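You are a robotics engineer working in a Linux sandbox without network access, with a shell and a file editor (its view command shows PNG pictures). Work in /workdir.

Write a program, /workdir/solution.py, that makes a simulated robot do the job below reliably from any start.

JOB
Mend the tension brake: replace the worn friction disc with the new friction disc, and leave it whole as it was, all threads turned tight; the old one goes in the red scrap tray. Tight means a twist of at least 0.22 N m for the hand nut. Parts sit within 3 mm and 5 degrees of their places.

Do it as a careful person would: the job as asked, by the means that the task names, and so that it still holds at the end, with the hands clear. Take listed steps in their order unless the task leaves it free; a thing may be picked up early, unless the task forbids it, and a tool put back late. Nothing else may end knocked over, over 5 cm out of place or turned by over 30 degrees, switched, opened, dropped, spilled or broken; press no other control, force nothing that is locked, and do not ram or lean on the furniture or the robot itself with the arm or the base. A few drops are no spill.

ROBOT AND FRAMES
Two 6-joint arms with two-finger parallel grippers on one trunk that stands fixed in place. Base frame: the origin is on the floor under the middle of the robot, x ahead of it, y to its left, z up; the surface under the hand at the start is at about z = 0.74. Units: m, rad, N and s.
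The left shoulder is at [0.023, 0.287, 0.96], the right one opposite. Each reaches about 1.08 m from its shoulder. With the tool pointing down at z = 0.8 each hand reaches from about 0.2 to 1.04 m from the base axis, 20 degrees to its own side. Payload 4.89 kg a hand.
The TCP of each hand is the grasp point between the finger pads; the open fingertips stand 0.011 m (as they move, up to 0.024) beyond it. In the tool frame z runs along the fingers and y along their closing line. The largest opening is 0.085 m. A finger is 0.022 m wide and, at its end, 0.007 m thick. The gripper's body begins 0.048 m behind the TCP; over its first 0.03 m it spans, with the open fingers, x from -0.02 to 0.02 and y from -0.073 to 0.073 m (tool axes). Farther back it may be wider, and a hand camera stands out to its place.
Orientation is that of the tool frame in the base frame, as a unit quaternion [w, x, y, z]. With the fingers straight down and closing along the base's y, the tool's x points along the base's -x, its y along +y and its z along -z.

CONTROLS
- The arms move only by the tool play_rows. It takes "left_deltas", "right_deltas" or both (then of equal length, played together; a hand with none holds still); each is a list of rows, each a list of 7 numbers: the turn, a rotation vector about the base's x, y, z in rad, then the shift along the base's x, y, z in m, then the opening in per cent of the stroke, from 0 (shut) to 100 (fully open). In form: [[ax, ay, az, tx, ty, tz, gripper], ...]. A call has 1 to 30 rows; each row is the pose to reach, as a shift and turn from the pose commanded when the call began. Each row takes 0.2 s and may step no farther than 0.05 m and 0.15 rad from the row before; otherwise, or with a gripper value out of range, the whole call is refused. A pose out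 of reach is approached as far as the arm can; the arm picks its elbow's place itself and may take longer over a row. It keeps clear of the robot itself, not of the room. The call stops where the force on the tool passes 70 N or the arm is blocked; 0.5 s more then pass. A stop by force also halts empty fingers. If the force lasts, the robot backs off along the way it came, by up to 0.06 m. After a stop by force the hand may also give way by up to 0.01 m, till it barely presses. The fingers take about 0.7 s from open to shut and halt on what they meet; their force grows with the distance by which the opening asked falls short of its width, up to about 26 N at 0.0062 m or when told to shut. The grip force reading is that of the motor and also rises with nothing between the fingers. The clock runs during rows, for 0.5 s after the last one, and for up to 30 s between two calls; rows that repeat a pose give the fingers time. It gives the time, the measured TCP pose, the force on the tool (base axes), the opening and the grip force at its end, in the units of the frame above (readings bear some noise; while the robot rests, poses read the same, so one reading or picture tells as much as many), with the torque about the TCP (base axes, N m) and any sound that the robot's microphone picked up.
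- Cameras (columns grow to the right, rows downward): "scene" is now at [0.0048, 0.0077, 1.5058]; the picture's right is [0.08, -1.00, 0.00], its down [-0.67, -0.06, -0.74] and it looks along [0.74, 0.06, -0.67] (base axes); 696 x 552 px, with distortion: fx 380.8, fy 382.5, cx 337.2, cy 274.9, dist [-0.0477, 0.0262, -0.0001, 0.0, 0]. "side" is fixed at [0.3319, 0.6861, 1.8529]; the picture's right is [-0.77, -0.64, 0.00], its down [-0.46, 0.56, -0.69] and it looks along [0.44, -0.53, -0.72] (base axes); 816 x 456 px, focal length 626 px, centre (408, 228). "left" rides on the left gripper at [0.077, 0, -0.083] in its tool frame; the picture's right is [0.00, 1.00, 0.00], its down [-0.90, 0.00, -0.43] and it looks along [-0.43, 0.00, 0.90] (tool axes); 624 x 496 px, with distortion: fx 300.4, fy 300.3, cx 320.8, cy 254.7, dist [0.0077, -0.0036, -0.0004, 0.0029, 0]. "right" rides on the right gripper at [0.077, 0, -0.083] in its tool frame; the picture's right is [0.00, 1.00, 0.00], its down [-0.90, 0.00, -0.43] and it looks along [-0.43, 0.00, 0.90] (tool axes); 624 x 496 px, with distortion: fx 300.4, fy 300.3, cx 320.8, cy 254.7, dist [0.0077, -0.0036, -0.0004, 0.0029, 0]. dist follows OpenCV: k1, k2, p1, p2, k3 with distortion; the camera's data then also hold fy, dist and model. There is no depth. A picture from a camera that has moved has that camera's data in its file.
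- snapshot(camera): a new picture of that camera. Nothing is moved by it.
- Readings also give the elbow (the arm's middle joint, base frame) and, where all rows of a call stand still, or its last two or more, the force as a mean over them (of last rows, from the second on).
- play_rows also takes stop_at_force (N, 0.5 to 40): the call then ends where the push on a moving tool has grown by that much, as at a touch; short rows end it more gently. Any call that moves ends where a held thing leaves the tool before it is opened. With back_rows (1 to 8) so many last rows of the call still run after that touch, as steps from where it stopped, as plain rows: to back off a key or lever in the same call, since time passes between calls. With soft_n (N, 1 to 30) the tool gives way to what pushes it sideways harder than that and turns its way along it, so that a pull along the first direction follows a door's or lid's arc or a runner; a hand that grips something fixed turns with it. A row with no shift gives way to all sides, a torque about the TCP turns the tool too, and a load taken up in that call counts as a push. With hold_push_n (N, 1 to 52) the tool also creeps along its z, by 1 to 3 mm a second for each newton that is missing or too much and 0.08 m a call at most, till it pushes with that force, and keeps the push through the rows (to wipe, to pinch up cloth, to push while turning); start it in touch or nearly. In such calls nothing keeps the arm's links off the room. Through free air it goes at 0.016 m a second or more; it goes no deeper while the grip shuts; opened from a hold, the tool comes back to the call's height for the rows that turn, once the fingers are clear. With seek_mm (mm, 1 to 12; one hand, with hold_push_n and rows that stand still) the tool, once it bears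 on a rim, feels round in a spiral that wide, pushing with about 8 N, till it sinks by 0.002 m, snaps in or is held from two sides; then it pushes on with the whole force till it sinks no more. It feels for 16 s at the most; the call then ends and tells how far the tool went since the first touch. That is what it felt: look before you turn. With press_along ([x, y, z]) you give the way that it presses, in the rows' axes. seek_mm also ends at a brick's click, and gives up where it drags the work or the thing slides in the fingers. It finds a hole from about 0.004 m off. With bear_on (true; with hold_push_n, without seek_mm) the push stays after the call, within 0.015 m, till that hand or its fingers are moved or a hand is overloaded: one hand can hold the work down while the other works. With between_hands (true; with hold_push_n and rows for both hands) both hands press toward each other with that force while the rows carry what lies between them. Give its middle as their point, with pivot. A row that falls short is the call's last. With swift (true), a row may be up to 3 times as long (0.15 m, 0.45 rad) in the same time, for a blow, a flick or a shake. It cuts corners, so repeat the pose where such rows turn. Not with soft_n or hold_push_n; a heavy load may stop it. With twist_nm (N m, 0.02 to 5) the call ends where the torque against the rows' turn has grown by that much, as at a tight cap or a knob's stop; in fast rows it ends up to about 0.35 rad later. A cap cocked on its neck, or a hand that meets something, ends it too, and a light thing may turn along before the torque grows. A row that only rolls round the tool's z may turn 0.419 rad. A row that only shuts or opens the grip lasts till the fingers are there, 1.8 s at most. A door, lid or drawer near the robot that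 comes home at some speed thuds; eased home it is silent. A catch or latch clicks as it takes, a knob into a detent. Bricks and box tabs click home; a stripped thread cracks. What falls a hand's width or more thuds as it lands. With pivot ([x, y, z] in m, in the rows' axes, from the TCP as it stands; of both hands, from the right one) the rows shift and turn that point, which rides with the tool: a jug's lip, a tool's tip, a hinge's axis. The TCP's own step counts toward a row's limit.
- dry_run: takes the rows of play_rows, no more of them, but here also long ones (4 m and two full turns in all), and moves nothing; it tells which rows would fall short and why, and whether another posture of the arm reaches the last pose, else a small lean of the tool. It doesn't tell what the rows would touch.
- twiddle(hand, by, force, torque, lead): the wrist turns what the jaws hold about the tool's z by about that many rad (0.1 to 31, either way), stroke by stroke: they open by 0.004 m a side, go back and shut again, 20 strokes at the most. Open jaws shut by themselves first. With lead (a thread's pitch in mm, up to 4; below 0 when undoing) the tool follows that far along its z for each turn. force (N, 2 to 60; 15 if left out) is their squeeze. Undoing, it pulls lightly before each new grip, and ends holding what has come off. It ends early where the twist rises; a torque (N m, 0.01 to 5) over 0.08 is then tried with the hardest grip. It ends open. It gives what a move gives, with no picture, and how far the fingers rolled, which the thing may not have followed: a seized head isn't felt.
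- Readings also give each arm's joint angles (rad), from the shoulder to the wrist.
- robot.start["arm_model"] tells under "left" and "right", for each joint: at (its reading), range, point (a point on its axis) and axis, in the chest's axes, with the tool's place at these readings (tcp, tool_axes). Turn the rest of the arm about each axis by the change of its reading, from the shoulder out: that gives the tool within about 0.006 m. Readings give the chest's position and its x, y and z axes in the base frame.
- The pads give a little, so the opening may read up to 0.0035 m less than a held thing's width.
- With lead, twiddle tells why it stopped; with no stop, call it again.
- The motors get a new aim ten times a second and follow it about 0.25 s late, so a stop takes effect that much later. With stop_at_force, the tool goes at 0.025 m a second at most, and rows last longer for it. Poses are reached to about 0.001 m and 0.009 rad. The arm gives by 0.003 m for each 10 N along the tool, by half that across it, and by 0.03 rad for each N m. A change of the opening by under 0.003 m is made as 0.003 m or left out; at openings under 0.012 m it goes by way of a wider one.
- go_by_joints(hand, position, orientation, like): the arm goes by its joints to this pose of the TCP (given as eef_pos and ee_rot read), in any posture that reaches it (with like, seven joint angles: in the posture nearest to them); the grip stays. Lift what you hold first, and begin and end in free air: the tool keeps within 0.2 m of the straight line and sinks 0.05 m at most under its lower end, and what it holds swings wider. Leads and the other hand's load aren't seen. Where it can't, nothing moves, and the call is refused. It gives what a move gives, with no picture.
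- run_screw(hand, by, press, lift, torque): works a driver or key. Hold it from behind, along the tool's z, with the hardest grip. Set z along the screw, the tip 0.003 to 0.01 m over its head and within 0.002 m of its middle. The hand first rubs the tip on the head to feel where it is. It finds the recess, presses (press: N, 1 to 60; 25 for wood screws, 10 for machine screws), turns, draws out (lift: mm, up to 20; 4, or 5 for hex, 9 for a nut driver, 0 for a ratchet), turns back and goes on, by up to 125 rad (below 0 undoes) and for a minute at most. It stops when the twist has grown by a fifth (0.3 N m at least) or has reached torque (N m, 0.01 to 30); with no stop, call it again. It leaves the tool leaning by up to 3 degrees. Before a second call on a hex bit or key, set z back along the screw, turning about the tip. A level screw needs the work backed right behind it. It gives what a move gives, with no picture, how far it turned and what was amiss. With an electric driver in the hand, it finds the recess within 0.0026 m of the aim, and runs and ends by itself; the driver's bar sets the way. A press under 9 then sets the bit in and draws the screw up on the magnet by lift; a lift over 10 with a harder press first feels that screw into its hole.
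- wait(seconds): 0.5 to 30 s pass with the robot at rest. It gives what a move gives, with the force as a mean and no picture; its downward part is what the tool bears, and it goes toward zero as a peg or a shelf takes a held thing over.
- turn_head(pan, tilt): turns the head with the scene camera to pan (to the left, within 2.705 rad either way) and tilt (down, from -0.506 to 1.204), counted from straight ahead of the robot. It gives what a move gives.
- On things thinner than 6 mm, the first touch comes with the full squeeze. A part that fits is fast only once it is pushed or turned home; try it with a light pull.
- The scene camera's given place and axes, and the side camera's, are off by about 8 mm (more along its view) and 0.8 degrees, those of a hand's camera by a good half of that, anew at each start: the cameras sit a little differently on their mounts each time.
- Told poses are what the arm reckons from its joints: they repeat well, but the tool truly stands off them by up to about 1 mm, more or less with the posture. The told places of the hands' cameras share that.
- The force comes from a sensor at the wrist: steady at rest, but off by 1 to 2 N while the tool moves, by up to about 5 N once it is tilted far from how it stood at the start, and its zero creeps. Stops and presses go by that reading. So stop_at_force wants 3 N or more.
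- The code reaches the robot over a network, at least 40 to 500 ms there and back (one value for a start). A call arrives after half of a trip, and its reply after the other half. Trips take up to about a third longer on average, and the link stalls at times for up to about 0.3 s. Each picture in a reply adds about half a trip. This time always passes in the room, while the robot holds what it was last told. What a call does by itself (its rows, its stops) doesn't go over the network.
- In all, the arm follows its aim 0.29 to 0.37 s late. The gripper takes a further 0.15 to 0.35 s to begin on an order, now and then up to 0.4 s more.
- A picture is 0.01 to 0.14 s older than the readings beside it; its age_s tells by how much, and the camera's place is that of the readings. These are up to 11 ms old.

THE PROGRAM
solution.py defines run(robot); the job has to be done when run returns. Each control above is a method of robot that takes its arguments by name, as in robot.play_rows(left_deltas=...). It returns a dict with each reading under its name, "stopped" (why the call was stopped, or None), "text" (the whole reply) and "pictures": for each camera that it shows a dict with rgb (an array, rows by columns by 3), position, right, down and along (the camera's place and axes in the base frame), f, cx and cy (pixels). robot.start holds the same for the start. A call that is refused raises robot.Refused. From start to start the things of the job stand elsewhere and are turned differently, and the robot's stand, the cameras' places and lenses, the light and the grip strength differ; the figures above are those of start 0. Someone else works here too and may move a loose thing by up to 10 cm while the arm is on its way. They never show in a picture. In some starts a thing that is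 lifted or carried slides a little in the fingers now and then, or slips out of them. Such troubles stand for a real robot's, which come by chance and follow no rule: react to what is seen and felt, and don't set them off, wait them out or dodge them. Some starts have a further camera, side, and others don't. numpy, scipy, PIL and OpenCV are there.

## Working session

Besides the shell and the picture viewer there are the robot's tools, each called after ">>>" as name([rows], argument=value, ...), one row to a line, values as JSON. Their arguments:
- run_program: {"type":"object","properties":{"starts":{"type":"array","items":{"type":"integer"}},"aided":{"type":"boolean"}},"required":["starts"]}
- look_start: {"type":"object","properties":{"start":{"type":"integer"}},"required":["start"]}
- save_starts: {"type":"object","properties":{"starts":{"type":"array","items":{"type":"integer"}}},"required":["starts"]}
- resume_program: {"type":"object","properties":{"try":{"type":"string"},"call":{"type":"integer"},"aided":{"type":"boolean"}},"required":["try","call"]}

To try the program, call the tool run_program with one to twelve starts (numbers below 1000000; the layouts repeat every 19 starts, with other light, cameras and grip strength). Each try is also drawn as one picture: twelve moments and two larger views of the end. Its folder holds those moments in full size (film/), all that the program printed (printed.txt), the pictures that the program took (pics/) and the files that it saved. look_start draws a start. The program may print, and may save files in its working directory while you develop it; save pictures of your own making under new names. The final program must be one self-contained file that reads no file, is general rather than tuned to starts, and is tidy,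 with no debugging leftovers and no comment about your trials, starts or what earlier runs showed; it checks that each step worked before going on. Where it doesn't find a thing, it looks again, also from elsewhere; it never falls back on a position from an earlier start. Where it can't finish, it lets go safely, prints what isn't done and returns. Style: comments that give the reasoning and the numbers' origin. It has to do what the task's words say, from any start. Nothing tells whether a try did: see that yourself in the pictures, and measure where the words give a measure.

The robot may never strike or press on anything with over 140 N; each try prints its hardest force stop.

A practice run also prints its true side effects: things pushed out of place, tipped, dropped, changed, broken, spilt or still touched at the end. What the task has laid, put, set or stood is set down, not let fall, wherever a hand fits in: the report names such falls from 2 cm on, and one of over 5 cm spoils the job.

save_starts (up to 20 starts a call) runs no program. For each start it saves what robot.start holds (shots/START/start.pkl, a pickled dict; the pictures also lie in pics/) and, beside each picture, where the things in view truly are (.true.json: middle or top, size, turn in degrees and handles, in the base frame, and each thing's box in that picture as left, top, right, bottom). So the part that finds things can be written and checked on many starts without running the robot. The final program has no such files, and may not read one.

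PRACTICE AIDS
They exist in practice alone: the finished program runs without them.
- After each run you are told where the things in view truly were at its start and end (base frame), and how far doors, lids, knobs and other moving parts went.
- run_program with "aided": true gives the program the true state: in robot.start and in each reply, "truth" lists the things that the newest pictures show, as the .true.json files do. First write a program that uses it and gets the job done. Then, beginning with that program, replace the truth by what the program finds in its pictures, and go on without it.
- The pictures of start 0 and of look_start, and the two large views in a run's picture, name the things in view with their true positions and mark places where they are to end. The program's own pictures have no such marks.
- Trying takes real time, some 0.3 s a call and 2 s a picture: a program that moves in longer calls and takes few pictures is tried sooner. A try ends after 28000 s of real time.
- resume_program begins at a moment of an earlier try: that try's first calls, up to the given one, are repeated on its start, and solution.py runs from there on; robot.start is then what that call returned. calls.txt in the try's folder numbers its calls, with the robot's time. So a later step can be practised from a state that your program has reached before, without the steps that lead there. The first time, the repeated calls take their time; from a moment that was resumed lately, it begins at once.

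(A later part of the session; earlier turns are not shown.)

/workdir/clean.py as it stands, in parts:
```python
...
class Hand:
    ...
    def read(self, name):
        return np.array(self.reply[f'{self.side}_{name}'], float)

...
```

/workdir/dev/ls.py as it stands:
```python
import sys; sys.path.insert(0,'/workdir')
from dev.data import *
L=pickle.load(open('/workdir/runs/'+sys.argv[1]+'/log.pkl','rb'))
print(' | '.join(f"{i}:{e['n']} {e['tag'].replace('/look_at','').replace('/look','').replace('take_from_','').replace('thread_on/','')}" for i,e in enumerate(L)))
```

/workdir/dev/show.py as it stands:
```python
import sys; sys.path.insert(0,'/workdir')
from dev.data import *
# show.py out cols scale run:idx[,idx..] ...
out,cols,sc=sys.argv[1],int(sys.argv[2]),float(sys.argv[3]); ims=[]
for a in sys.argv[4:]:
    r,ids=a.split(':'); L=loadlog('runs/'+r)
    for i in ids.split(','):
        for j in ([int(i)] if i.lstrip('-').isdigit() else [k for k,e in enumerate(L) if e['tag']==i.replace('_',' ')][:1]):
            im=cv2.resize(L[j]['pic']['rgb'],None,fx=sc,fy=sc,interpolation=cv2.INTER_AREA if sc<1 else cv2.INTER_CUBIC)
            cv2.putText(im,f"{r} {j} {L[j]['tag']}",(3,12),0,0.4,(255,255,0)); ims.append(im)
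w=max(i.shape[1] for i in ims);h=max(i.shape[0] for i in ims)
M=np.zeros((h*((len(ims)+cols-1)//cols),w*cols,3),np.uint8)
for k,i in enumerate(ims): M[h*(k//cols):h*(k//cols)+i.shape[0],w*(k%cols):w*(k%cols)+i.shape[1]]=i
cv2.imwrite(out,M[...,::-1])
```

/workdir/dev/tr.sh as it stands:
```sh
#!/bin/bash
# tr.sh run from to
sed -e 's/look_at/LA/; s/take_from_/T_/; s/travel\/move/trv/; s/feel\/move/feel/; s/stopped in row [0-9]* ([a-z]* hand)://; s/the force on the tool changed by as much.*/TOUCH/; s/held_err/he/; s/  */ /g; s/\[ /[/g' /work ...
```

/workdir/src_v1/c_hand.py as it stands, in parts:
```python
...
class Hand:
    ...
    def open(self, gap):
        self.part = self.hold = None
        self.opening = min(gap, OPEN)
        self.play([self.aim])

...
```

```bash
cd /workdir && dev/tr.sh 020_start31 96 135 170; python dev/ls.py 020_start31 | cut -c1-2200
```

```text
96 239.8 l plate>ben/park/set_down/trv [659.4 -144.8 798.7] f [-0.4, -0.8, 0.6] tz 0.0 gap 0.0853 he [-80.3 93.2 -25.5] tilt 180 yaw -143.0 ['heard: thud'] INJECT row 4/1
97 242.1 l plate>ben/recover/wait [659.6 -144.7 798.8] f [0.0, -0.9, 0.4] tz 0.01 gap 0.0853 
98 243.3 l plate>ben/recover/release [659.6 -144.7 798.8] f [-0.2, -1.0, 0.5] tz 0.0 gap 0.0853 
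99 250.1 l plate>ben/recover/feel [659.7 -144.6 939.9] f [-0.6, -0.8, -0.4] tz -0.03 gap 0.0853 
100 252.1 l plate>ben/locate/surveys/LA/trv [581.6 -144.6 982.1] f [0.2, -0.2, -0.1] tz -0.02 gap 0.0853 
101 252.1 l plate>ben/locate/surveys/LA/look [581.6 -144.6 982.1] f [0.2, -0.2, -0.1] tz -0.02 gap 0.0853 
102 263.7 l plate>ben/locate/measure/close_up/LA/trv [576. -50. 836.5] f [-0.3, -0.6, 0.6] tz 0.0 gap 0.0853 
103 263.7 l plate>ben/locate/measure/close_up/LA/look [576. -50. 836.5] f [-0.3, -0.6, 0.6] tz 0.0 gap 0.0853 
104 266.7 l plate>ben/locate/measure/close_up/LA/trv [525.6 -49.7 817.1] f [-2.1, 1.2, 1.4] tz -0.08 gap 0.0853 
105 266.7 l plate>ben/locate/measure/close_up/LA/look [525.6 -49.7 817.1] f [-2.1, 1.2, 1.4] tz -0.08 gap 0.0853 
106 276.2 l plate>ben/T_bench/trv [579.4 -50.5 820.2] f [-1.0, -0.7, -0.5] tz -0.01 gap 0.0465 
107 279.1 l plate>ben/T_bench/feel [579.5 -51. 780.4] f [-0.2, -0.4, 0.0] tz 0.0 gap 0.0465 
108 281.0 l plate>ben/T_bench/grasp [579.5 -51. 780.4] f [0.1, -0.5, 0.2] tz 0.0 gap 0.0 
109 282.8 l plate>ben/T_bench/grasp [579.5 -51. 780.4] f [0.1, -0.3, 0.2] tz 0.0 gap 0.0 
110 285.1 l plate>ben/recover/wait [579.5 -51. 780.4] f [0.3, -0.3, 0.4] tz 0.0 gap 0.0 
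111 286.8 l plate>ben/recover/release [579.5 -51. 780.4] f [0.3, -0.2, 0.4] tz 0.0 gap 0.0456 
112 294.4 l plate>ben/recover/feel [579.2 -51. 940.2] f [-0.2, -0.1, -0.7] tz -0.03 gap 0.0456 
113 296.4 l plate>ben/locate/close_up/LA/trv [574.3 -50.6 843.9] f [-0.2, -0.8, 0.5] tz 0.0 gap 0.0853 
114 296.4 l plate>ben/locate/close_up/LA/look [574.3 -50.6 843.9] f [-0.2, -0.8, 0.5] tz 0.0 gap 0.0853 
115 302.8 l plate>ben/locate/measure/close_up/LA/trv [578.2 -51.8 836.8] f [-0.6, -0.5, 0.2] tz 0.01 gap 0.0853 
116 302.8 l plate>ben/locate/measure/close_up/LA/look [578.2 -51.8 836.8] f [-0.6, -0.5, 0.2] tz 0.01 gap 0.0853 
117 305.9 l plate>ben/locate/measure/close_up/LA/trv [526.9 -52.2 817.4] f [-1.8, 0.6, 1.5] tz -0.03 gap 0.0853 
118 305.9 l plate>ben/locate/measure/close_up/LA/look [526.9 -52.2 817.4] f [-1.8, 0.6, 1.5] tz -0.03 gap 0.0853 
119 314.4 l plate>ben/T_bench/trv [575. -51.1 823.3] f [-1.9, 0.1, 0.3] tz -0.02 gap 0.0465 
120 317.4 l plate>ben/T_bench/feel [574.9 -51.1 782.9] f [-2.2, -0.2, 0.6] tz 0.0 gap 0.0465 
121 319.3 l plate>ben/T_bench/grasp [574.9 -51.1 782.9] f [-1.8, -0.1, 0.7] tz 0.0 gap 0.0 
122 321.1 l plate>ben/T_bench/grasp [574.9 -51.1 782.9] f [-1.8, 0.0, 0.3] tz -0.01 gap 0.0 
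123 323.3 l plate>ben/recover/wait [574.9 -51.1 782.9] f [-1.6, 0.2, 0.6] tz -0.02 gap 0.0 
124 325.1 l plate>ben/recover/release [574.9 -51.1 782.9] f [-1.9, -0.7, 0.7] tz 0.02 gap 0.0459 
125 332.5 l plate>ben/recover/feel [574.1 -50.7 939.9] f [-1.1, 0.7, -0.1] tz -0.05 gap 0.0459 
126 334.4 l plate>ben/locate/close_up/LA/trv [573.5 -50.6 844.5] f [-1.0, -0.9, 0.4] tz -0.01 gap 0.0849 
127 334.4 l plate>ben/locate/close_up/LA/look [573.5 -50.6 844.5] f [-1.0, -0.9, 0.4] tz -0.01 gap 0.0849 
128 347.4 l plate>ben/locate/measure/close_up/LA/trv [577.4 -52.1 836.7] f [-1.1, -0.1, 0.6] tz -0.02 gap 0.0849 
129 347.4 l plate>ben/locate/measure/close_up/LA/look [577.4 -52.1 836.7] f [-1.1, -0.1, 0.6] tz -0.02 gap 0.0849 
130 350.4 l plate>ben/locate/measure/close_up/LA/trv [526.3 -51.7 817.3] f [-2.0, 0.9, 0.8] tz -0.06 gap 0.0849 
131 350.4 l plate>ben/locate/measure/close_up/LA/look [526.3 -51.7 817.3] f [-2.0, 0.9, 0.8] tz -0.06 gap 0.0849 
132 361.8 l plate>ben/T_bench/trv [579.4 -51.1 820.8] f [-1.0, -0.1, -0.4] tz -0.02 gap 0.0459 
133 364.7 l plate>ben/T_bench/feel [579.5 -51. 780.9] f [-0.3, -0.6, 0.2] tz -0.02 gap 0.0459 
134 366.6 l plate>ben/T_bench/grasp [579.5 -51. 780.9] f [-0.1, -0.6, -0.1] tz -0.02 gap 0.0 
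135 368.4 l plate>ben/T_bench/grasp [579.5 -51. 780.9] f [0.0, -0.7, 0.2] tz -0.02 gap 0.0 
0:3 find_brake/surveys | 1:5 find_brake/calibrate | 2:7 find_brake/calibrate | 3:9 find_brake/calibrate | 4:11 find_supplies/locate/surveys | 5:13 find_supplies/locate/measure/close_up | 6:15 find_supplies/locate/measure/close_up | 7:18 find_supplies/calibrate | 8:20 find_supplies/calibrate | 9:22 find_supplies/calibrate | 10:24 find_supplies/locate/surveys | 11:26 find_supplies/locate/measure/close_up | 12:28 find_supplies/locate/measure/close_up | 13:101 plate>ben/locate/surveys | 14:103 plate>ben/locate/measure/close_up | 15:105 plate>ben/locate/measure/close_up | 16:114 plate>ben/locate/close_up | 17:116 plate>ben/locate/measure/close_up | 18:118 plate>ben/locate/measure/close_up | 19:127 plate>ben/locate/close_up | 20:129 plate>ben/locate/measure/close_up | 21:131 plate>ben/locate/measure/close_up | 22:140 plate>ben/locate/close_up | 23:142 plate>ben/locate/measure/close_up | 24:144 plate>ben/locate/measure/close_up | 25:154 plate>ben/locate/close_up | 26:156 plate>ben/locate/measure/close_up | 27:158 plate>ben/locate/measure/close_up | 28:168 plate>ben/locate/close_up | 29:170 plate>ben/locate/measure/close_up | 30:172 plate>ben/locate/measure/close_up | 31:181 plate>ben/locate/close_up | 32:183 plate>ben/locate/measure/close_up | 33:185 plate>ben/locate/measure/close_up | 34:194 plate>ben/locate/close_up | 35:196 plate>ben/locate/measure/close_up | 36:198 plate>ben/locate/measure/close_up | 37:216 drum>ben/locate/surveys | 38:218 drum>ben/locate/measure/close_up | 39:220 drum>ben/locate/measure/close_up | 40:224 drum>ben/bench/see_held | 41:232 disc>tra/locate/close_up | 42:242 disc>tra/locate/surveys | 43:244 disc>tra/locate/measure/close_up | 44:246 disc>tra/locate/measure/close_up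 | 45:248 disc>tra/locate/close_up | 46:258 disc>tra/scrap/locate/close_up | 47:261 disc>spi/locate/close_up | 48:265 disc>spi/bench/see_held | 49:268 disc>spi/see_held | 50:275 drum>spi/locate/close_up | 51:279 drum>spi/bench/see_held | 52:282 drum>spi/see_held | 53:289 plate>spi/locate/close_up | 54:291 plate>spi/locate/measure/close_up | 55:293 plate>spi/locate/measure/close_up | 56:297 plate>spi/bench/see_held | 57:304 plate>spi/locate/surveys | 58:306 plate>spi/locate/sur
```

```bash
cd /workdir && dev/tr.sh 020_start33 160 180 200
```

```text
160 415.9 l drum>spi/T_bench/trv [548.9 23.8 821.3] f [-1.1, -0.5, 0.1] tz 0.04 gap 0.0545 
161 418.6 l drum>spi/T_bench/feel [549.3 23.8 781.3] f [-0.7, -0.5, 0.1] tz 0.06 gap 0.0545 
162 421.1 l drum>spi/T_bench/grasp [549.2 23.7 781.3] f [-0.8, -1.4, 0.6] tz 0.03 gap 0.0379 
163 421.1 l drum>spi/T_bench/see_held/look [549.2 23.7 781.3] f [-0.8, -1.4, 0.6] tz 0.03 gap 0.0379 he [-1. 1.2 -0.5] tilt 0 yaw -90.0 
164 423.1 l drum>spi/T_bench/lift_off/feel [548.5 24.2 801.4] f [-0.7, -0.8, -3.2] tz 0.06 gap 0.0379 he [-1.2 0.7 -0.6] tilt 0 yaw -90.0 
165 427.9 l drum>spi/thread_on/trv [774.3 -50.9 954. ] f [-0.9, -1.0, -3.1] tz 0.1 gap 0.0379 he [-1. 0.8 -0.2] tilt 0 yaw -90.0 
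166 427.9 l drum>spi/thread_on/see_held/look [774.3 -50.9 954. ] f [-0.9, -1.0, -3.1] tz 0.1 gap 0.0379 he [-1. 0.8 -0.2] tilt 0 yaw -90.0 
167 429.8 l drum>spi/thread_on/feel [773.9 -50.7 933.7] f [-0.7, -0.8, -2.4] tz 0.09 gap 0.0379 he [-0.6 0.6 -0.9] tilt 0 yaw -90.0 
168 432.4 l drum>spi/thread_on/feel [774.2 -51.1 920.1] f [-0.9, -0.3, -2.8] tz 0.01 gap 0.0379 he [-0.9 1. -0.3] tilt 0 yaw -90.0 
169 433.7 l drum>spi/thread_on/feel [774.4 -51.1 912.5] f [-0.9, -0.5, -3.3] tz 0.03 gap 0.0379 he [-1.1 1. -0.7] tilt 1 yaw -90.0 [" TOUCH
170 435.8 l drum>spi/recover/wait [774.4 -51.2 912.7] f [-1.0, -0.3, -3.1] tz 0.02 gap 0.0379 he [-1.1 1.1 -0.9] tilt 1 yaw -90.0 
171 438.5 l drum>spi/recover/lift_off/feel [774.2 -51.5 954.5] f [-0.7, -0.8, -3.2] tz 0.06 gap 0.0379 he [-0.9 0.4 -0.7] tilt 1 yaw -90.0 
172 443.4 l drum>spi/recover/park/set_down/trv [548.7 24.3 806.5] f [-0.9, -0.9, -2.6] tz 0.09 gap 0.0379 he [-0.4 0.6 -0.7] tilt 1 yaw -90.0 
173 447.2 l drum>spi/recover/park/set_down/feel [549.5 23.8 781.4] f [-1.4, -0.8, -2.0] tz 0.07 gap 0.0379 he [-1.2 1.1 -0.6] tilt 0 yaw -90.0 [" TOUCH
174 448.5 l drum>spi/recover/park/set_down/release [549.6 23.8 781.4] f [-1.0, -0.6, 0.2] tz 0.05 gap 0.0545 
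175 449.9 l drum>spi/recover/park/set_down/move [549.4 23.7 826.2] f [-0.7, -0.8, -0.5] tz 0.06 gap 0.0545 
176 452.2 l drum>spi/locate/close_up/LA/trv [551.3 24.2 844.2] f [0.1, 0.5, 0.4] tz -0.01 gap 0.0853 
177 452.2 l drum>spi/locate/close_up/LA/look [551.3 24.2 844.2] f [0.1, 0.5, 0.4] tz -0.01 gap 0.0853 
178 454.9 l drum>spi/T_bench/trv [549.8 22.9 821.1] f [-0.6, -0.2, 0.2] tz 0.01 gap 0.0545 
179 457.6 l drum>spi/T_bench/feel [549.9 23.5 781.3] f [-0.8, -0.7, 0.4] tz 0.06 gap 0.0545 
180 459.9 l drum>spi/T_bench/grasp [549.8 23.5 781.3] f [-0.1, -1.2, 0.1] tz 0.07 gap 0.0379 
```

```bash
cd /workdir && python -m dev.sv 020_start31 plate 13 36; python dev/show.py v/a.png 3 0.8 020_start31:13,14,15; cat dev/off.py
```

```text
13 survey truth ([560.0, -66.0, 748.0], 180, -143.0) [([581, -49, 748], 0.0)]
14   guess [581. -50. 748.] 0.0 -> (array([579.6, -51.1, 755.2]), 1, -139) truth ([560.0, -66.0, 748.0], 180, -143.0)
17   guess [583. -52. 748.] 0.0 -> (array([578.4, -51.1, 756. ]), 3, -142) truth ([560.0, -66.0, 748.0], 180, -143.0)
20   guess [582. -52. 748.] 0.0 -> (array([579.8, -51.2, 755.1]), 1, -143) truth ([560.0, -66.0, 748.0], 180, -143.0)
23   guess [582. -53. 748.] 0.0 -> (array([579.9, -51.3, 755.1]), 0, -143) truth ([560.0, -66.0, 748.0], 180, -143.0)
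26   guess [582. -52. 748.] 0.0 -> (array([579.6, -51.3, 755.1]), 0, -143) truth ([560.0, -66.0, 748.0], 180, -143.0)
29   guess [583. -52. 748.] 0.0 -> (array([579.9, -51. , 755.3]), 1, -143) truth ([560.0, -66.0, 748.0], 180, -143.0)
32   guess [583. -52. 748.] 0.0 -> (array([579.8, -51.2, 755.2]), 0, -143) truth ([560.0, -66.0, 748.0], 180, -143.0)
35   guess [583. -52. 748.] 0.0 -> (array([579.7, -50.9, 747.6]), 179, -143) truth ([560.0, -66.0, 748.0], 180, -143.0)
import sys,time,pickle; sys.path.insert(0,'/workdir')
from clean import *; from dev.data import *
np.set_printoptions(precision=1,suppress=True,linewidth=170)
class FR: start=pickle.load(open('/workdir/shots/0/start.pkl','rb'))
def view(e,mount=None):
    m=e['mount'] if mount is None else mount
    v=View(e['pic'],Pose(e['p'],e['R']),e['gap'],np.zeros(6) if m is None else m)
    if m is None: fit([v],[],Pose(),np.zeros(6),True,(8,6,5,4,3,2,2),slide=50)
    return v
def job(e):
    J=Job(FR)
    if e['brake']: J.brake=Pose(*e['brake']); J.z=J.brake.p[2]
    for t in J.things:
        if t.name in e['things']: t.pose=Pose(*e['things'][t.name])
    return J
def part(J,n): return [t for t in J.things if n in t.name][0]
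def draw(v,e,items,sc=2,crop=None):
    im=cv2.resize(e['pic']['rgb'],None,fx=sc,fy=sc,interpolation=cv2.INTER_CUBIC); P=[]
    for shape,pose,col in items:
        pts=v.project(pose(v.outline(shape,pose,[])[0])); P.append(pts)
        for q in pts: cv2.circle(im,tuple(np.rint((q+.5)*sc-.5).astype(int)),1,col,-1)
    if crop:
        c=np.clip((np.concatenate(P).mean(0)*sc).astype(int),crop*sc,np.array(im.shape[1::-1])-crop*sc); im=im[c[1]-crop*sc:c[1]+crop*sc,c[0]-crop*sc:c[0]+crop*sc]
    return im
def tile(ims,cols,out='/workdir/v/a.png'):
    w=max(i.shape[1] for i in ims);h=max(i.shape[0] for i in ims)
    M=np.zeros((h*((len(ims)+cols-1)//cols),w*cols,3),np.uint8)
    for k,i in enumerate(ims): M[h*(k//cols):h*(k//cols)+i.shape[0],w*(k%cols):w*(k%cols)+i.shape[1]]=i
    cv2.imwrite(out,M[...,::-1])
```

View /workdir/v/a.png

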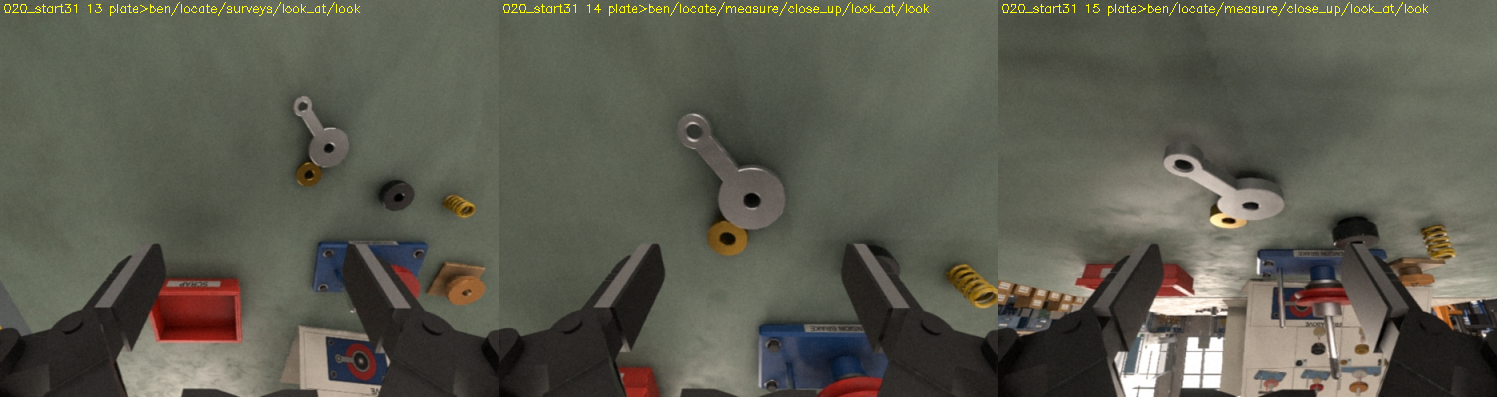

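```bash
cd /workdir && python - <<'E'
import glob,re,os
for d in sorted(glob.glob('runs/0*')):
    if not os.path.exists(d+'/trace.txt'): continue
    P=open(d+'/printed.txt').read().split('\n')
    nat=[l for i,l in enumerate(P) if ('slipped' in l or 'slid' in l) and not (i and 'inject' in P[i-1])]
    if nat and d>='runs/012':
        print(d[5:],[n[:40] for n in nat], 'DONE' if any(l.startswith('done') for l in P) else 'FAIL')
        T=open(d+'/trace.txt').read().split('\n')
        for i,l in enumerate(T):
            if i+1<len(T) and 'recover/wait' in T[i+1] and 'INJECT' not in l and re.search(r'gap 0\.00',l) and 'grasp' not in l:
                print('      ',re.sub(r' +',' ',T[i-1])[:75],'\n    ->',re.sub(r' +',' ',l)[:200])
E
```

```text
016_start2 ['the pressure plate slipped out of the fi'] FAIL
017_start4 ['the new disc slipped out of the fingers;', 'the hand nut has slid in the fingers; tr'] DONE
019_start16 ['the hand nut slipped out of the fingers;'] FAIL
019_start27 ['the hand nut slipped out of the fingers;'] DONE
019_start28 ['the new disc slipped out of the fingers;', 'the new disc has slid in the fingers; tr', 'the brake drum has slid in the fingers; ', 'the brake drum has slid in the fingers; ', 'the pressure plate slipped out of the fi'] FAIL
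019_start40 ['the new disc has slid in the fingers; tr'] DONE
020_start16 ['the brake spring slipped out of the fing'] DONE
020_start28 ['the brake spring has slid in the fingers'] FAIL
```

```bash
cd /workdir && ls runs | cut -c1-3 | sort | uniq -c | tr '\n' ' '; for r in 016_start2 017_start4 019_start16 019_start27 019_start28 020_start16; do echo == $r; grep -n -B2 "recover/wait" runs/$r/trace.txt | grep -v "recover/wait" | grep -v INJECT | sed -e 's/  */ /g' | cut -c1-210 | head -6; done; cat runs/020_start16/printed.txt
```

```text
      1 002       1 003       1 004       1 005       1 006       1 007       4 008      12 009       1 010       1 011       1 012       1 013       4 014       2 015       4 016       3 017      12 018      12 019      12 020 == 016_start2
80-80 201.6 l plate>ben/lift_off/feel/move [880.3 149.7 933.9] f [0.5, 0.1, -2.4] tz -0.03 gap 0.03 held_err [-0.3 0.3 -0.7] tilt 0 yaw -90.0 
81-81 204.4 l plate>ben/park/set_down/travel/move [754. 107.6 850.6] f [0.7, -0.1, 0.1] tz 0.02 gap 0.0 held_err [ 21.2 6.3 -77.4] tilt 0 yaw -86.0 ['stopped in row 10 (left hand): the held thing left the tool;
--
209-209 488.4 l nut>spi/thread_on/screw_on/regrip/grasp [879.7 150.5 923.8] f [0.7, 0.0, -0.2] tz 0.0 gap 0.0 
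210-210 489.9 l nut>spi/thread_on/screw_on/regrip/grasp [879.7 150.5 923.8] f [0.5, -0.1, -0.4] tz 0.01 gap 0.0 
== 017_start4
127-127 317.4 l disc>spi/take_from_bench/lift_off/feel/move [727. 308.8 797.6] f [-1.1, 0.1, -0.8] tz -0.05 gap 0.0557 held_err [-0.8 0.2 -1.1] tilt 0 yaw -40.0 
128-128 320.9 l disc>spi/thread_on/travel/move [760. 131.4 907.5] f [-1.0, 0.2, -0.2] tz -0.07 gap 0.0224 held_err [ -84.8 15.6 -129. ] tilt 107 yaw -38.0 ['heard: thud', 'stopped in row 15 (left hand): the hel
--
246-246 556.3 l nut>spi/thread_on/travel/move [781.1 49.3 940.2] f [-1.0, 0.1, 0.1] tz -0.02 gap 0.0409 held_err [-0.7 0.7 -2.7] tilt 0 yaw -171.0 
247-247 556.3 l nut>spi/thread_on/see_held/look [781.1 49.3 940.2] f [-1.0, 0.1, 0.1] tz -0.02 gap 0.0409 held_err [-0.7 0.7 -2.7] tilt 0 yaw -171.0 
== 019_start16
72-72 151.8 l nut>ben/take_from_spindle/unscrew/roll [780.5 49.9 941.3] f [-1.0, 0.0, 0.0] tz 0.0 gap 0.0413 held_err [ 0.5 0.1 -0.8] tilt 0 yaw -102.0 
73-73 154.7 l nut>ben/park/set_down/travel/move [649.7 50. 810.8] f [-0.1, -0.3, 0.7] tz 0.0 gap 0.0 held_err [ -0.7 5. -43.3] tilt 0 yaw -100.0 ['stopped in row 10 (left hand): the held thing left the tool; th
--
131-131 311.5 r disc>tra/take_from_spindle/lift_off/feel/move [775. 51.1 928.9] f [0.4, -0.6, -2.2] tz 0.03 gap 0.056 
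== 019_start27
70-70 146.9 l nut>ben/take_from_spindle/unscrew/roll [781. 149.9 941.4] f [-0.5, 0.1, -1.2] tz -0.01 gap 0.0413 held_err [ 0. 0.1 -0.9] tilt 0 yaw -103.0 
--
84-84 190.7 l nut>ben/take_from_bench/lift_off/feel/move [780.1 69.8 810.6] f [-1.3, 1.7, -1.2] tz -0.09 gap 0.0413 held_err [-0.1 0.1 -2.2] tilt 90 yaw 1.0 
85-85 192.4 l nut>ben/park/set_down/travel/move [779.6 71.2 895.1] f [-1.9, 1.5, -2.2] tz -0.12 gap 0.0 held_err [ 71.4 -80.3 -117.7] tilt 102 yaw 13.0 ['stopped in row 5 (left hand): the held thing left the to
--
171-171 414.1 l drum>spi/take_from_bench/lift_off/feel/move [549.1 225.3 801.5] f [-0.5, -3.6, -4.4] tz 0.34 gap 0.0379 held_err [-0.7 0.7 -0.7] tilt 0 yaw -90.0 
== 019_start28
95-95 253.1 l plate>ben/take_from_spindle/lift_off/feel/move [780.6 -49.5 945.4] f [-0.2, 0.1, -3.8] tz 0.01 gap 0.0299 held_err [-0.7 -0.4 -0.2] tilt 0 yaw -90.0 
--
143-143 410.2 l disc>spi/take_from_bench/lift_off/feel/move [795.6 258.4 796.4] f [-0.4, -0.4, -3.5] tz 0.01 gap 0.0557 held_err [-0.4 -0.3 0.1] tilt 0 yaw -34.0 
144-144 413.3 l disc>spi/thread_on/travel/move [785.1 101.6 863.1] f [-0.2, 0.5, -2.8] tz -0.06 gap 0.0444 ['stopped in row 12 (left hand): the held thing left the tool; the commanded pose is now the measured o
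--
159-159 446.9 l disc>spi/thread_on/travel/move [775.9 -49.9 936.8] f [-0.3, 0.0, -3.0] tz -0.02 gap 0.056 held_err [-0.6 -0.1 -0.5] tilt 180 yaw 129.0 
== 020_start16
113-113 274.8 r disc>tra/take_from_spindle/lift_off/feel/move [774.7 51.4 928.8] f [0.5, -0.8, -2.2] tz 0.07 gap 0.056 
--
187-187 435.0 l spring>spi/take_from_bench/lift_off/feel/move [660.2 140. 793.2] f [-0.4, -0.5, -0.3] tz -0.01 gap 0.0221 
188-188 436.5 l spring>spi/thread_on/travel/move [702. 109.2 850.8] f [-1.0, -0.7, 0.3] tz 0.01 gap 0.0 ['stopped in row 5 (left hand): the held thing left the tool; the commanded pose is now the measured one']
   (inject ('worn disc', 'disc>tra') )
the worn disc slipped out of the fingers; trying again
the brake spring slipped out of the fingers; trying again
hand nut tightened to 0.34 N m
done: the new disc is in, the brake is closed, the worn disc is in the tray
```

View /workdir/runs/020_start16/film.png

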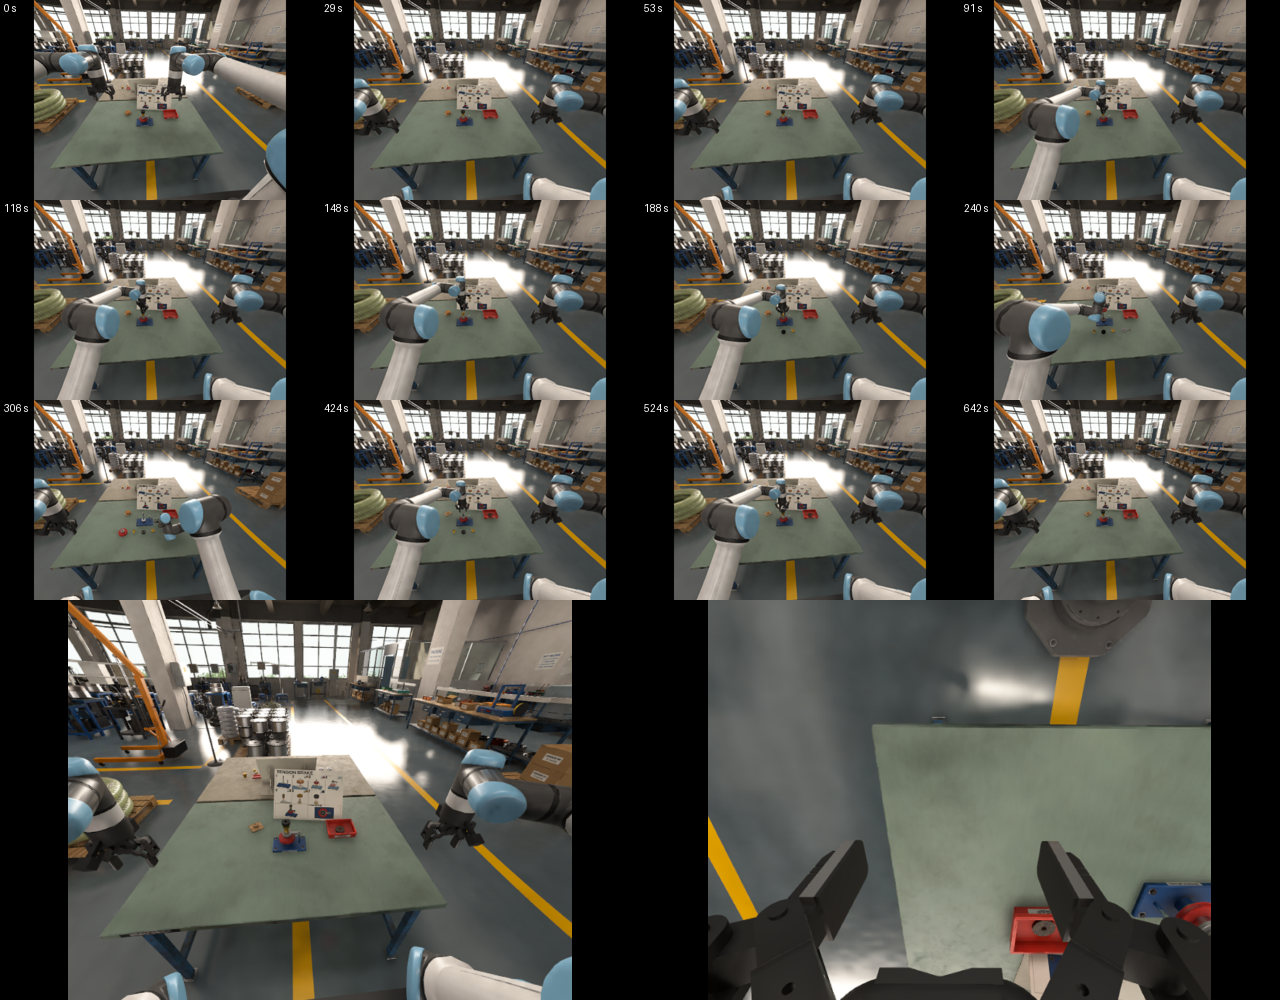

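```bash
cd /workdir && cp -r src src_v3 && cat dev/ed.py; cat dev/t12.py; echo; cat dev/t13.py; dev/tr.sh 020_start28 1 400 150 | grep -n "INJECT\|collar" | head -30; cat runs/020_start28/printed.txt
```

```text
def sub(s,a,b):
    assert s.count(a)==1,(s.count(a),a)
    return s.replace(a,b)
def cut(s,a,b,new):
    i=s.index(a); j=s.index(b,i); return s[:i]+new+s[j:]
# replay all searches in the logs: sighting scores and merits, true vs false
from dev.off import *
from multiprocessing import Pool
NAMES={'nut':'nut','collar':'collar','spring':'spring','plate':'plate','drum':'drum'}
def which(e,J,prev):
    k=e['tag'].split('/')[0]
    if k=='disc>tra': return J.worn if not J.worn.pose or 'measure' in e['tag'] and not J.on_spindle(J.worn.pose) else None
    if k=='disc>spi': return J.new
    if k=='find_supplies': return None
    return part(J,k.split('>')[0])
def one(r):
    L=loadlog(r); out=[]; eye=None; nf=0; nt=0; ns=0
    for i,e in enumerate(L):
        if 'locate' not in e['tag'] or e['mount'] is None: continue
        J=job(e); t=which(e,J,None)
        if not t: continue
        T=None
        for f in sorted(L[max(i-2,0):i+3],key=lambda f:abs(f['n']-e['n'])):
            T=T or (f['tag'].split('/')[0]==e['tag'].split('/')[0] and next((x for n,x in f['truth'].items() if n.replace(' friction','')==t.name),None))
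        c=np.array(T['centre']) if T else np.full(3,9.)
        if T and not t.round: a=np.radians(T['yaw']); c=c-.024*np.array([np.cos(a),np.sin(a),0])
        if 'measure' not in e['tag']:
            eye=view(e).told.p
            if 'surveys' in e['tag'] and ns<8:
                ns+=1; t0=time.time(); S=J.sightings(view(e),t)
                out.append(('S',r[5:],i,t.name,[(round(J.judge([view(e)],t,p)[0],2),bool(apart(p(t.middle),c)<.02)) for p in S],round(time.time()-t0,1)))
        elif i+1<len(L) and 'measure' in L[i+1]['tag'] and t.pose and t.name in L[i+1]['things'] and np.allclose(L[i+1]['things'][t.name][0],t.pose.p):
            true=apart(t.pose(t.middle),c)<.025
            if not true:
                nf+=1
                if nf>3: continue
            else:
                nt+=1
                if nt>5: continue
            t0=time.time(); vs=[view(e),view(L[i+1])]; p=J.solve(vs,t,t.pose,eye); m=J.judge(vs,t,p)[0] if p else 0
            out.append(('M',r[5:],i,t.name,bool(true),round(m,2),p and (((p(t.middle)-c)*1e3).round(1).tolist() if true else (p.p*1e3).round().tolist()),p and round(np.degrees(p.tilt)),T and T['tilt'],round(time.time()-t0,1)))
    return out
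if __name__=='__main__':
    D=sum(Pool(2).map(one,sorted(sum((glob.glob('runs/'+a+'*') for a in sys.argv[1:]),[])),1),[]); pickle.dump(D,open('dev/replay.pkl','wb'))

import pickle,numpy as np
D=pickle.load(open('dev/replay.pkl','rb'))
for d in sorted((d for d in D if d[0]=='M' and d[4]),key=lambda d:(d[3],d[5])): print(*d[1:4],*d[5:])
F=sorted((d for d in D if d[0]=='M' and not d[4]),key=lambda d:-d[5]); print('false',len(F)); 
for d in F[:10]: print('  ',*d[1:4],*d[5:])
for n in sorted({d[3] for d in D}):
    S=[d for d in D if d[0]=='S' and d[3]==n]
    print(n,len(S),'true',sorted(s for d in S for s,ok in d[4] if ok)[:12],'rank',[sum(1 for d in S if len(d[4])>k and d[4][k][1]) for k in range(4)],'false',sorted((s for d in S for s,ok in d[4] if not ok),reverse=True)[:12],'cpu',max([d[5] for d in S],default=0))
77:77 194.7 l collar>ben/T_spindle/trv [781. -49.7 939.2] f [-0.7, -0.4, -0.6] tz 0.01 gap 0.0499 
78:78 197.9 l collar>ben/T_spindle/feel [781.1 -49.7 891.7] f [0.2, -0.2, -0.5] tz 0.03 gap 0.0499 
79:79 200.0 l collar>ben/T_spindle/grasp [781.1 -49.7 891.9] f [0.0, -0.2, -0.6] tz 0.03 gap 0.0339 
80:80 203.3 l collar>ben/T_spindle/lift_off/feel [781.2 -49.4 937.7] f [-0.5, 0.2, -1.3] tz 0.01 gap 0.0339 he [-1.2 0.4 0.1] tilt 0 yaw -90.0 
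81:81 207.4 l collar>ben/park/set_down/trv [661.4 -139.7 789.6] f [-0.2, -0.3, -0.2] tz 0.02 gap 0.0339 he [-1.4 -0.3 0.2] tilt 0 yaw -90.0 
82:82 211.5 l collar>ben/park/set_down/feel [661.1 -139.2 764.7] f [0.1, -0.3, -0.2] tz 0.03 gap 0.0339 he [-1.1 0.2 1.1] tilt 0 yaw -90.0 [" TOUCH
83:83 213.2 l collar>ben/park/set_down/release [661.1 -139.2 764.7] f [-0.2, -0.1, -0.3] tz 0.02 gap 0.0499 
84:84 214.9 l collar>ben/park/set_down/move [661.4 -139.5 809.7] f [0.5, -0.5, -1.1] tz -0.01 gap 0.0499 
97:97 258.9 l plate>ben/park/set_down/trv [570.9 -109.9 797.9] f [-0.5, -0.5, -0.3] tz 0.01 gap 0.0853 he [42.4 7.9 -24.7] tilt 0 yaw -93.0 INJECT row 12
209:209 572.4 l collar>spi/locate/close_up/LA/trv [656.5 -139.7 833.4] f [0.2, 0.0, -1.3] tz 0.03 gap 0.0853 
210:210 572.4 l collar>spi/locate/close_up/LA/look [656.5 -139.7 833.4] f [0.2, 0.0, -1.3] tz 0.03 gap 0.0853 
211:211 575.0 l collar>spi/T_bench/trv [662.2 -139.5 804.9] f [0.1, -0.6, -0.6] tz 0.03 gap 0.0505 
212:212 578.1 l collar>spi/T_bench/feel [662.2 -139.6 764.7] f [0.1, -0.6, -1.2] tz 0.03 gap 0.0505 
213:213 580.7 l collar>spi/T_bench/grasp [662.2 -139.6 764.8] f [0.2, -0.6, -1.2] tz 0.03 gap 0.0339 
214:214 580.7 l collar>spi/T_bench/see_held/look [662.2 -139.6 764.8] f [0.2, -0.6, -1.2] tz 0.03 gap 0.0339 he [-2.3 -0.4 1. ] tilt 0 yaw -90.0 
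215:215 583.6 l collar>spi/T_bench/lift_off/feel [662.3 -139.6 784.3] f [-0.2, -0.5, -2.3] tz 0.02 gap 0.0339 he [-1.4 -0.4 0.5] tilt 0 yaw -90.0 
216:216 587.6 l collar>spi/thread_on/trv [782.3 -49.1 937.8] f [-0.9, -0.6, -1.2] tz -0.01 gap 0.0847 he [-20.4 -44.9 -159. ] tilt 180 yaw -80.0 ['heard: 
217:217 590.0 l collar>spi/recover/wait [782.3 -49.2 937.9] f [-0.8, -0.4, -1.0] tz -0.01 gap 0.0847 
218:218 591.3 l collar>spi/recover/release [782.3 -49.2 937.9] f [-0.7, -0.4, -1.1] tz -0.01 gap 0.0847 
219:219 592.8 l collar>spi/recover/feel [782.5 -49.2 938.9] f [-0.6, -0.7, -1.1] tz -0.01 gap 0.0847 
220:220 594.9 l collar>spi/locate/surveys/LA/trv [705.6 -48.9 981.4] f [0.4, -0.7, -1.9] tz 0.01 gap 0.0847 
221:221 594.9 l collar>spi/locate/surveys/LA/look [705.6 -48.9 981.4] f [0.4, -0.7, -1.9] tz 0.01 gap 0.0847 
222:222 598.8 l collar>spi/locate/measure/close_up/LA/trv [750.4 -102.8 868. ] f [-0.1, 0.4, -1.5] tz 0.02 gap 0.0847 
223:223 598.8 l collar>spi/locate/measure/close_up/LA/look [750.4 -102.8 868. ] f [-0.1, 0.4, -1.5] tz 0.02 gap 0.0847 
224:224 601.9 l collar>spi/locate/measure/close_up/LA/trv [703.5 -95.3 783.8] f [-0.3, -0.8, -2.1] tz 0.05 gap 0.0847 
225:225 601.9 l collar>spi/locate/measure/close_up/LA/look [703.5 -95.3 783.8] f [-0.3, -0.8, -2.1] tz 0.05 gap 0.0847 
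226:226 607.5 l collar>spi/recover/wait [703.6 -95.3 783.8] f [-0.4, -0.7, -2.1] tz 0.04 gap 0.0847 
227:227 608.7 l collar>spi/recover/release [703.6 -95.3 783.8] f [-0.2, -0.8, -1.9] tz 0.05 gap 0.0847 
228:228 616.2 l collar>spi/recover/feel [703.1 -95.3 939.7] f [0.4, -0.4, -2.1] tz 0.04 gap 0.0847 
229:229 618.7 l collar>spi/locate/close_up/LA/trv [743.3 -100.6 879.6] f [-0.5, -0.7, -1.2] tz 0.02 gap 0.0847 
   (inject ('pressure plate', 'plate>ben') )
the pressure plate slipped out of the fingers; trying again
the brake spring has slid in the fingers; trying again
   (inject ('thrust collar', 'collar>spi') )
the thrust collar slipped out of the fingers; trying again
there was no room to grip the thrust collar; trying again
there was no room to grip the thrust collar; trying again
there was no room to grip the thrust collar; trying again
there was no room to grip the thrust collar; trying again
there was no room to grip the thrust collar; trying again
there was no room to grip the thrust collar; trying again
there was no room to grip the thrust collar; trying again
there was no room to grip the thrust collar; trying again
there was no room to grip the thrust collar; trying again
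stopped: the thrust collar could not be brought to the spindle
not done: fit the thrust collar; fit the hand nut; see that the brake is whole
```

```bash
cd /workdir && for r in $(grep -l "did not come to its seat" runs/*/printed.txt | cut -d/ -f2); do echo == $r $(grep "its seat" runs/$r/printed.txt); grep -B3 "spi/recover/wait" runs/$r/trace.txt | grep -B2 -A0 "thread_on/feel.*changed" | sed -e 's/  */ /g; s/thread_on//' | cut -c1-260; done; grep "^169 " runs/020_start33/trace.txt; sed -n 165,172p runs/020_start33/calls.txt | cut -c1-300
```

```text
== 019_start27 the brake drum did not come to its seat; trying again
189 450.2 l drum>spi//feel/move [774.1 149.9 934.6] f [-0.2, -3.4, -3.5] tz 0.35 gap 0.0379 held_err [ 0.4 0.1 -0.8] tilt 0 yaw -90.0 
190 452.8 l drum>spi//feel/move [774.1 149.6 920.8] f [-0.1, -4.2, -4.9] tz 0.4 gap 0.0379 held_err [ 0.4 0.4 -1. ] tilt 1 yaw -90.0 
191 454.1 l drum>spi//feel/move [774.2 149.7 913. ] f [-0.3, -4.0, -4.2] tz 0.37 gap 0.0379 held_err [-0.7 0.3 -1.2] tilt 2 yaw -90.0 ["stopped in row 4 (left hand): the force on the tool changed by as much as was asked; the commanded pose now lies on the row'
== 019_start28 the brake drum did not come to its seat; trying again
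204 558.6 l drum>spi//feel/move [774.9 -50.1 933.3] f [0.7, -0.8, -4.2] tz 0.09 gap 0.0377 held_err [-0.6 0.1 0.5] tilt 0 yaw -82.0 
205 561.5 l drum>spi//feel/move [774.4 -50. 919.6] f [0.2, 0.1, -4.3] tz -0.01 gap 0.0377 held_err [-1.1 -0. 0.2] tilt 0 yaw -82.0 
206 566.6 l drum>spi//feel/move [774.7 -50. 832.8] f [0.3, -0.7, -1.7] tz 0.08 gap 0.0377 held_err [-1.5 -0.1 -3. ] tilt 0 yaw -81.0 ["stopped in row 21 (left hand): the force on the tool changed by as much as was asked; the commanded pose now lies on the row'
== 019_start30 the pressure plate did not come to its seat; trying again
204 479.2 l plate>spi//feel/move [783.1 1.4 926.1] f [-0.1, -0.3, -2.0] tz -0.01 gap 0.03 held_err [-0.5 -1.5 -0.9] tilt 0 yaw -90.0 
205 481.8 l plate>spi//feel/move [782.6 1.1 912.4] f [-0.7, -0.3, -1.8] tz 0.0 gap 0.03 held_err [-0.4 -1.2 -0.2] tilt 4 yaw -89.0 
206 483.2 l plate>spi//feel/move [782.4 1.1 909.7] f [-0.3, -0.5, 0.5] tz -0.01 gap 0.03 held_err [-1.2 -1.2 -0.5] tilt 5 yaw -89.0 ["stopped in row 3 (left hand): the force on the tool changed by as much as was asked; the commanded pose now lies on the row's 
== 020_start33 the brake drum did not come to its seat; trying again
167 429.8 l drum>spi//feel/move [773.9 -50.7 933.7] f [-0.7, -0.8, -2.4] tz 0.09 gap 0.0379 held_err [-0.6 0.6 -0.9] tilt 0 yaw -90.0 
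168 432.4 l drum>spi//feel/move [774.2 -51.1 920.1] f [-0.9, -0.3, -2.8] tz 0.01 gap 0.0379 held_err [-0.9 1. -0.3] tilt 0 yaw -90.0 
169 433.7 l drum>spi//feel/move [774.4 -51.1 912.5] f [-0.9, -0.5, -3.3] tz 0.03 gap 0.0379 held_err [-1.1 1. -0.7] tilt 1 yaw -90.0 ["stopped in row 4 (left hand): the force on the tool changed by as much as was asked; the commanded pose now lies on the row's
169 433.7 l drum>spi/thread_on/feel/move [774.4 -51.1 912.5] f [-0.9, -0.5, -3.3] tz 0.03 gap 0.0379 held_err [-1.1  1.  -0.7] tilt 1 yaw -90.0 ["stopped in row 4 (left hand): the force on the tool changed by as much as was asked; the commanded pose now lies on the row's line, as far along as th"] 
165 427.9 s play_rows
166 428.0 s snapshot
167 429.8 s play_rows
168 432.4 s play_rows
169 433.7 s play_rows
170 435.8 s wait
171 438.5 s play_rows
172 443.4 s play_rows
```

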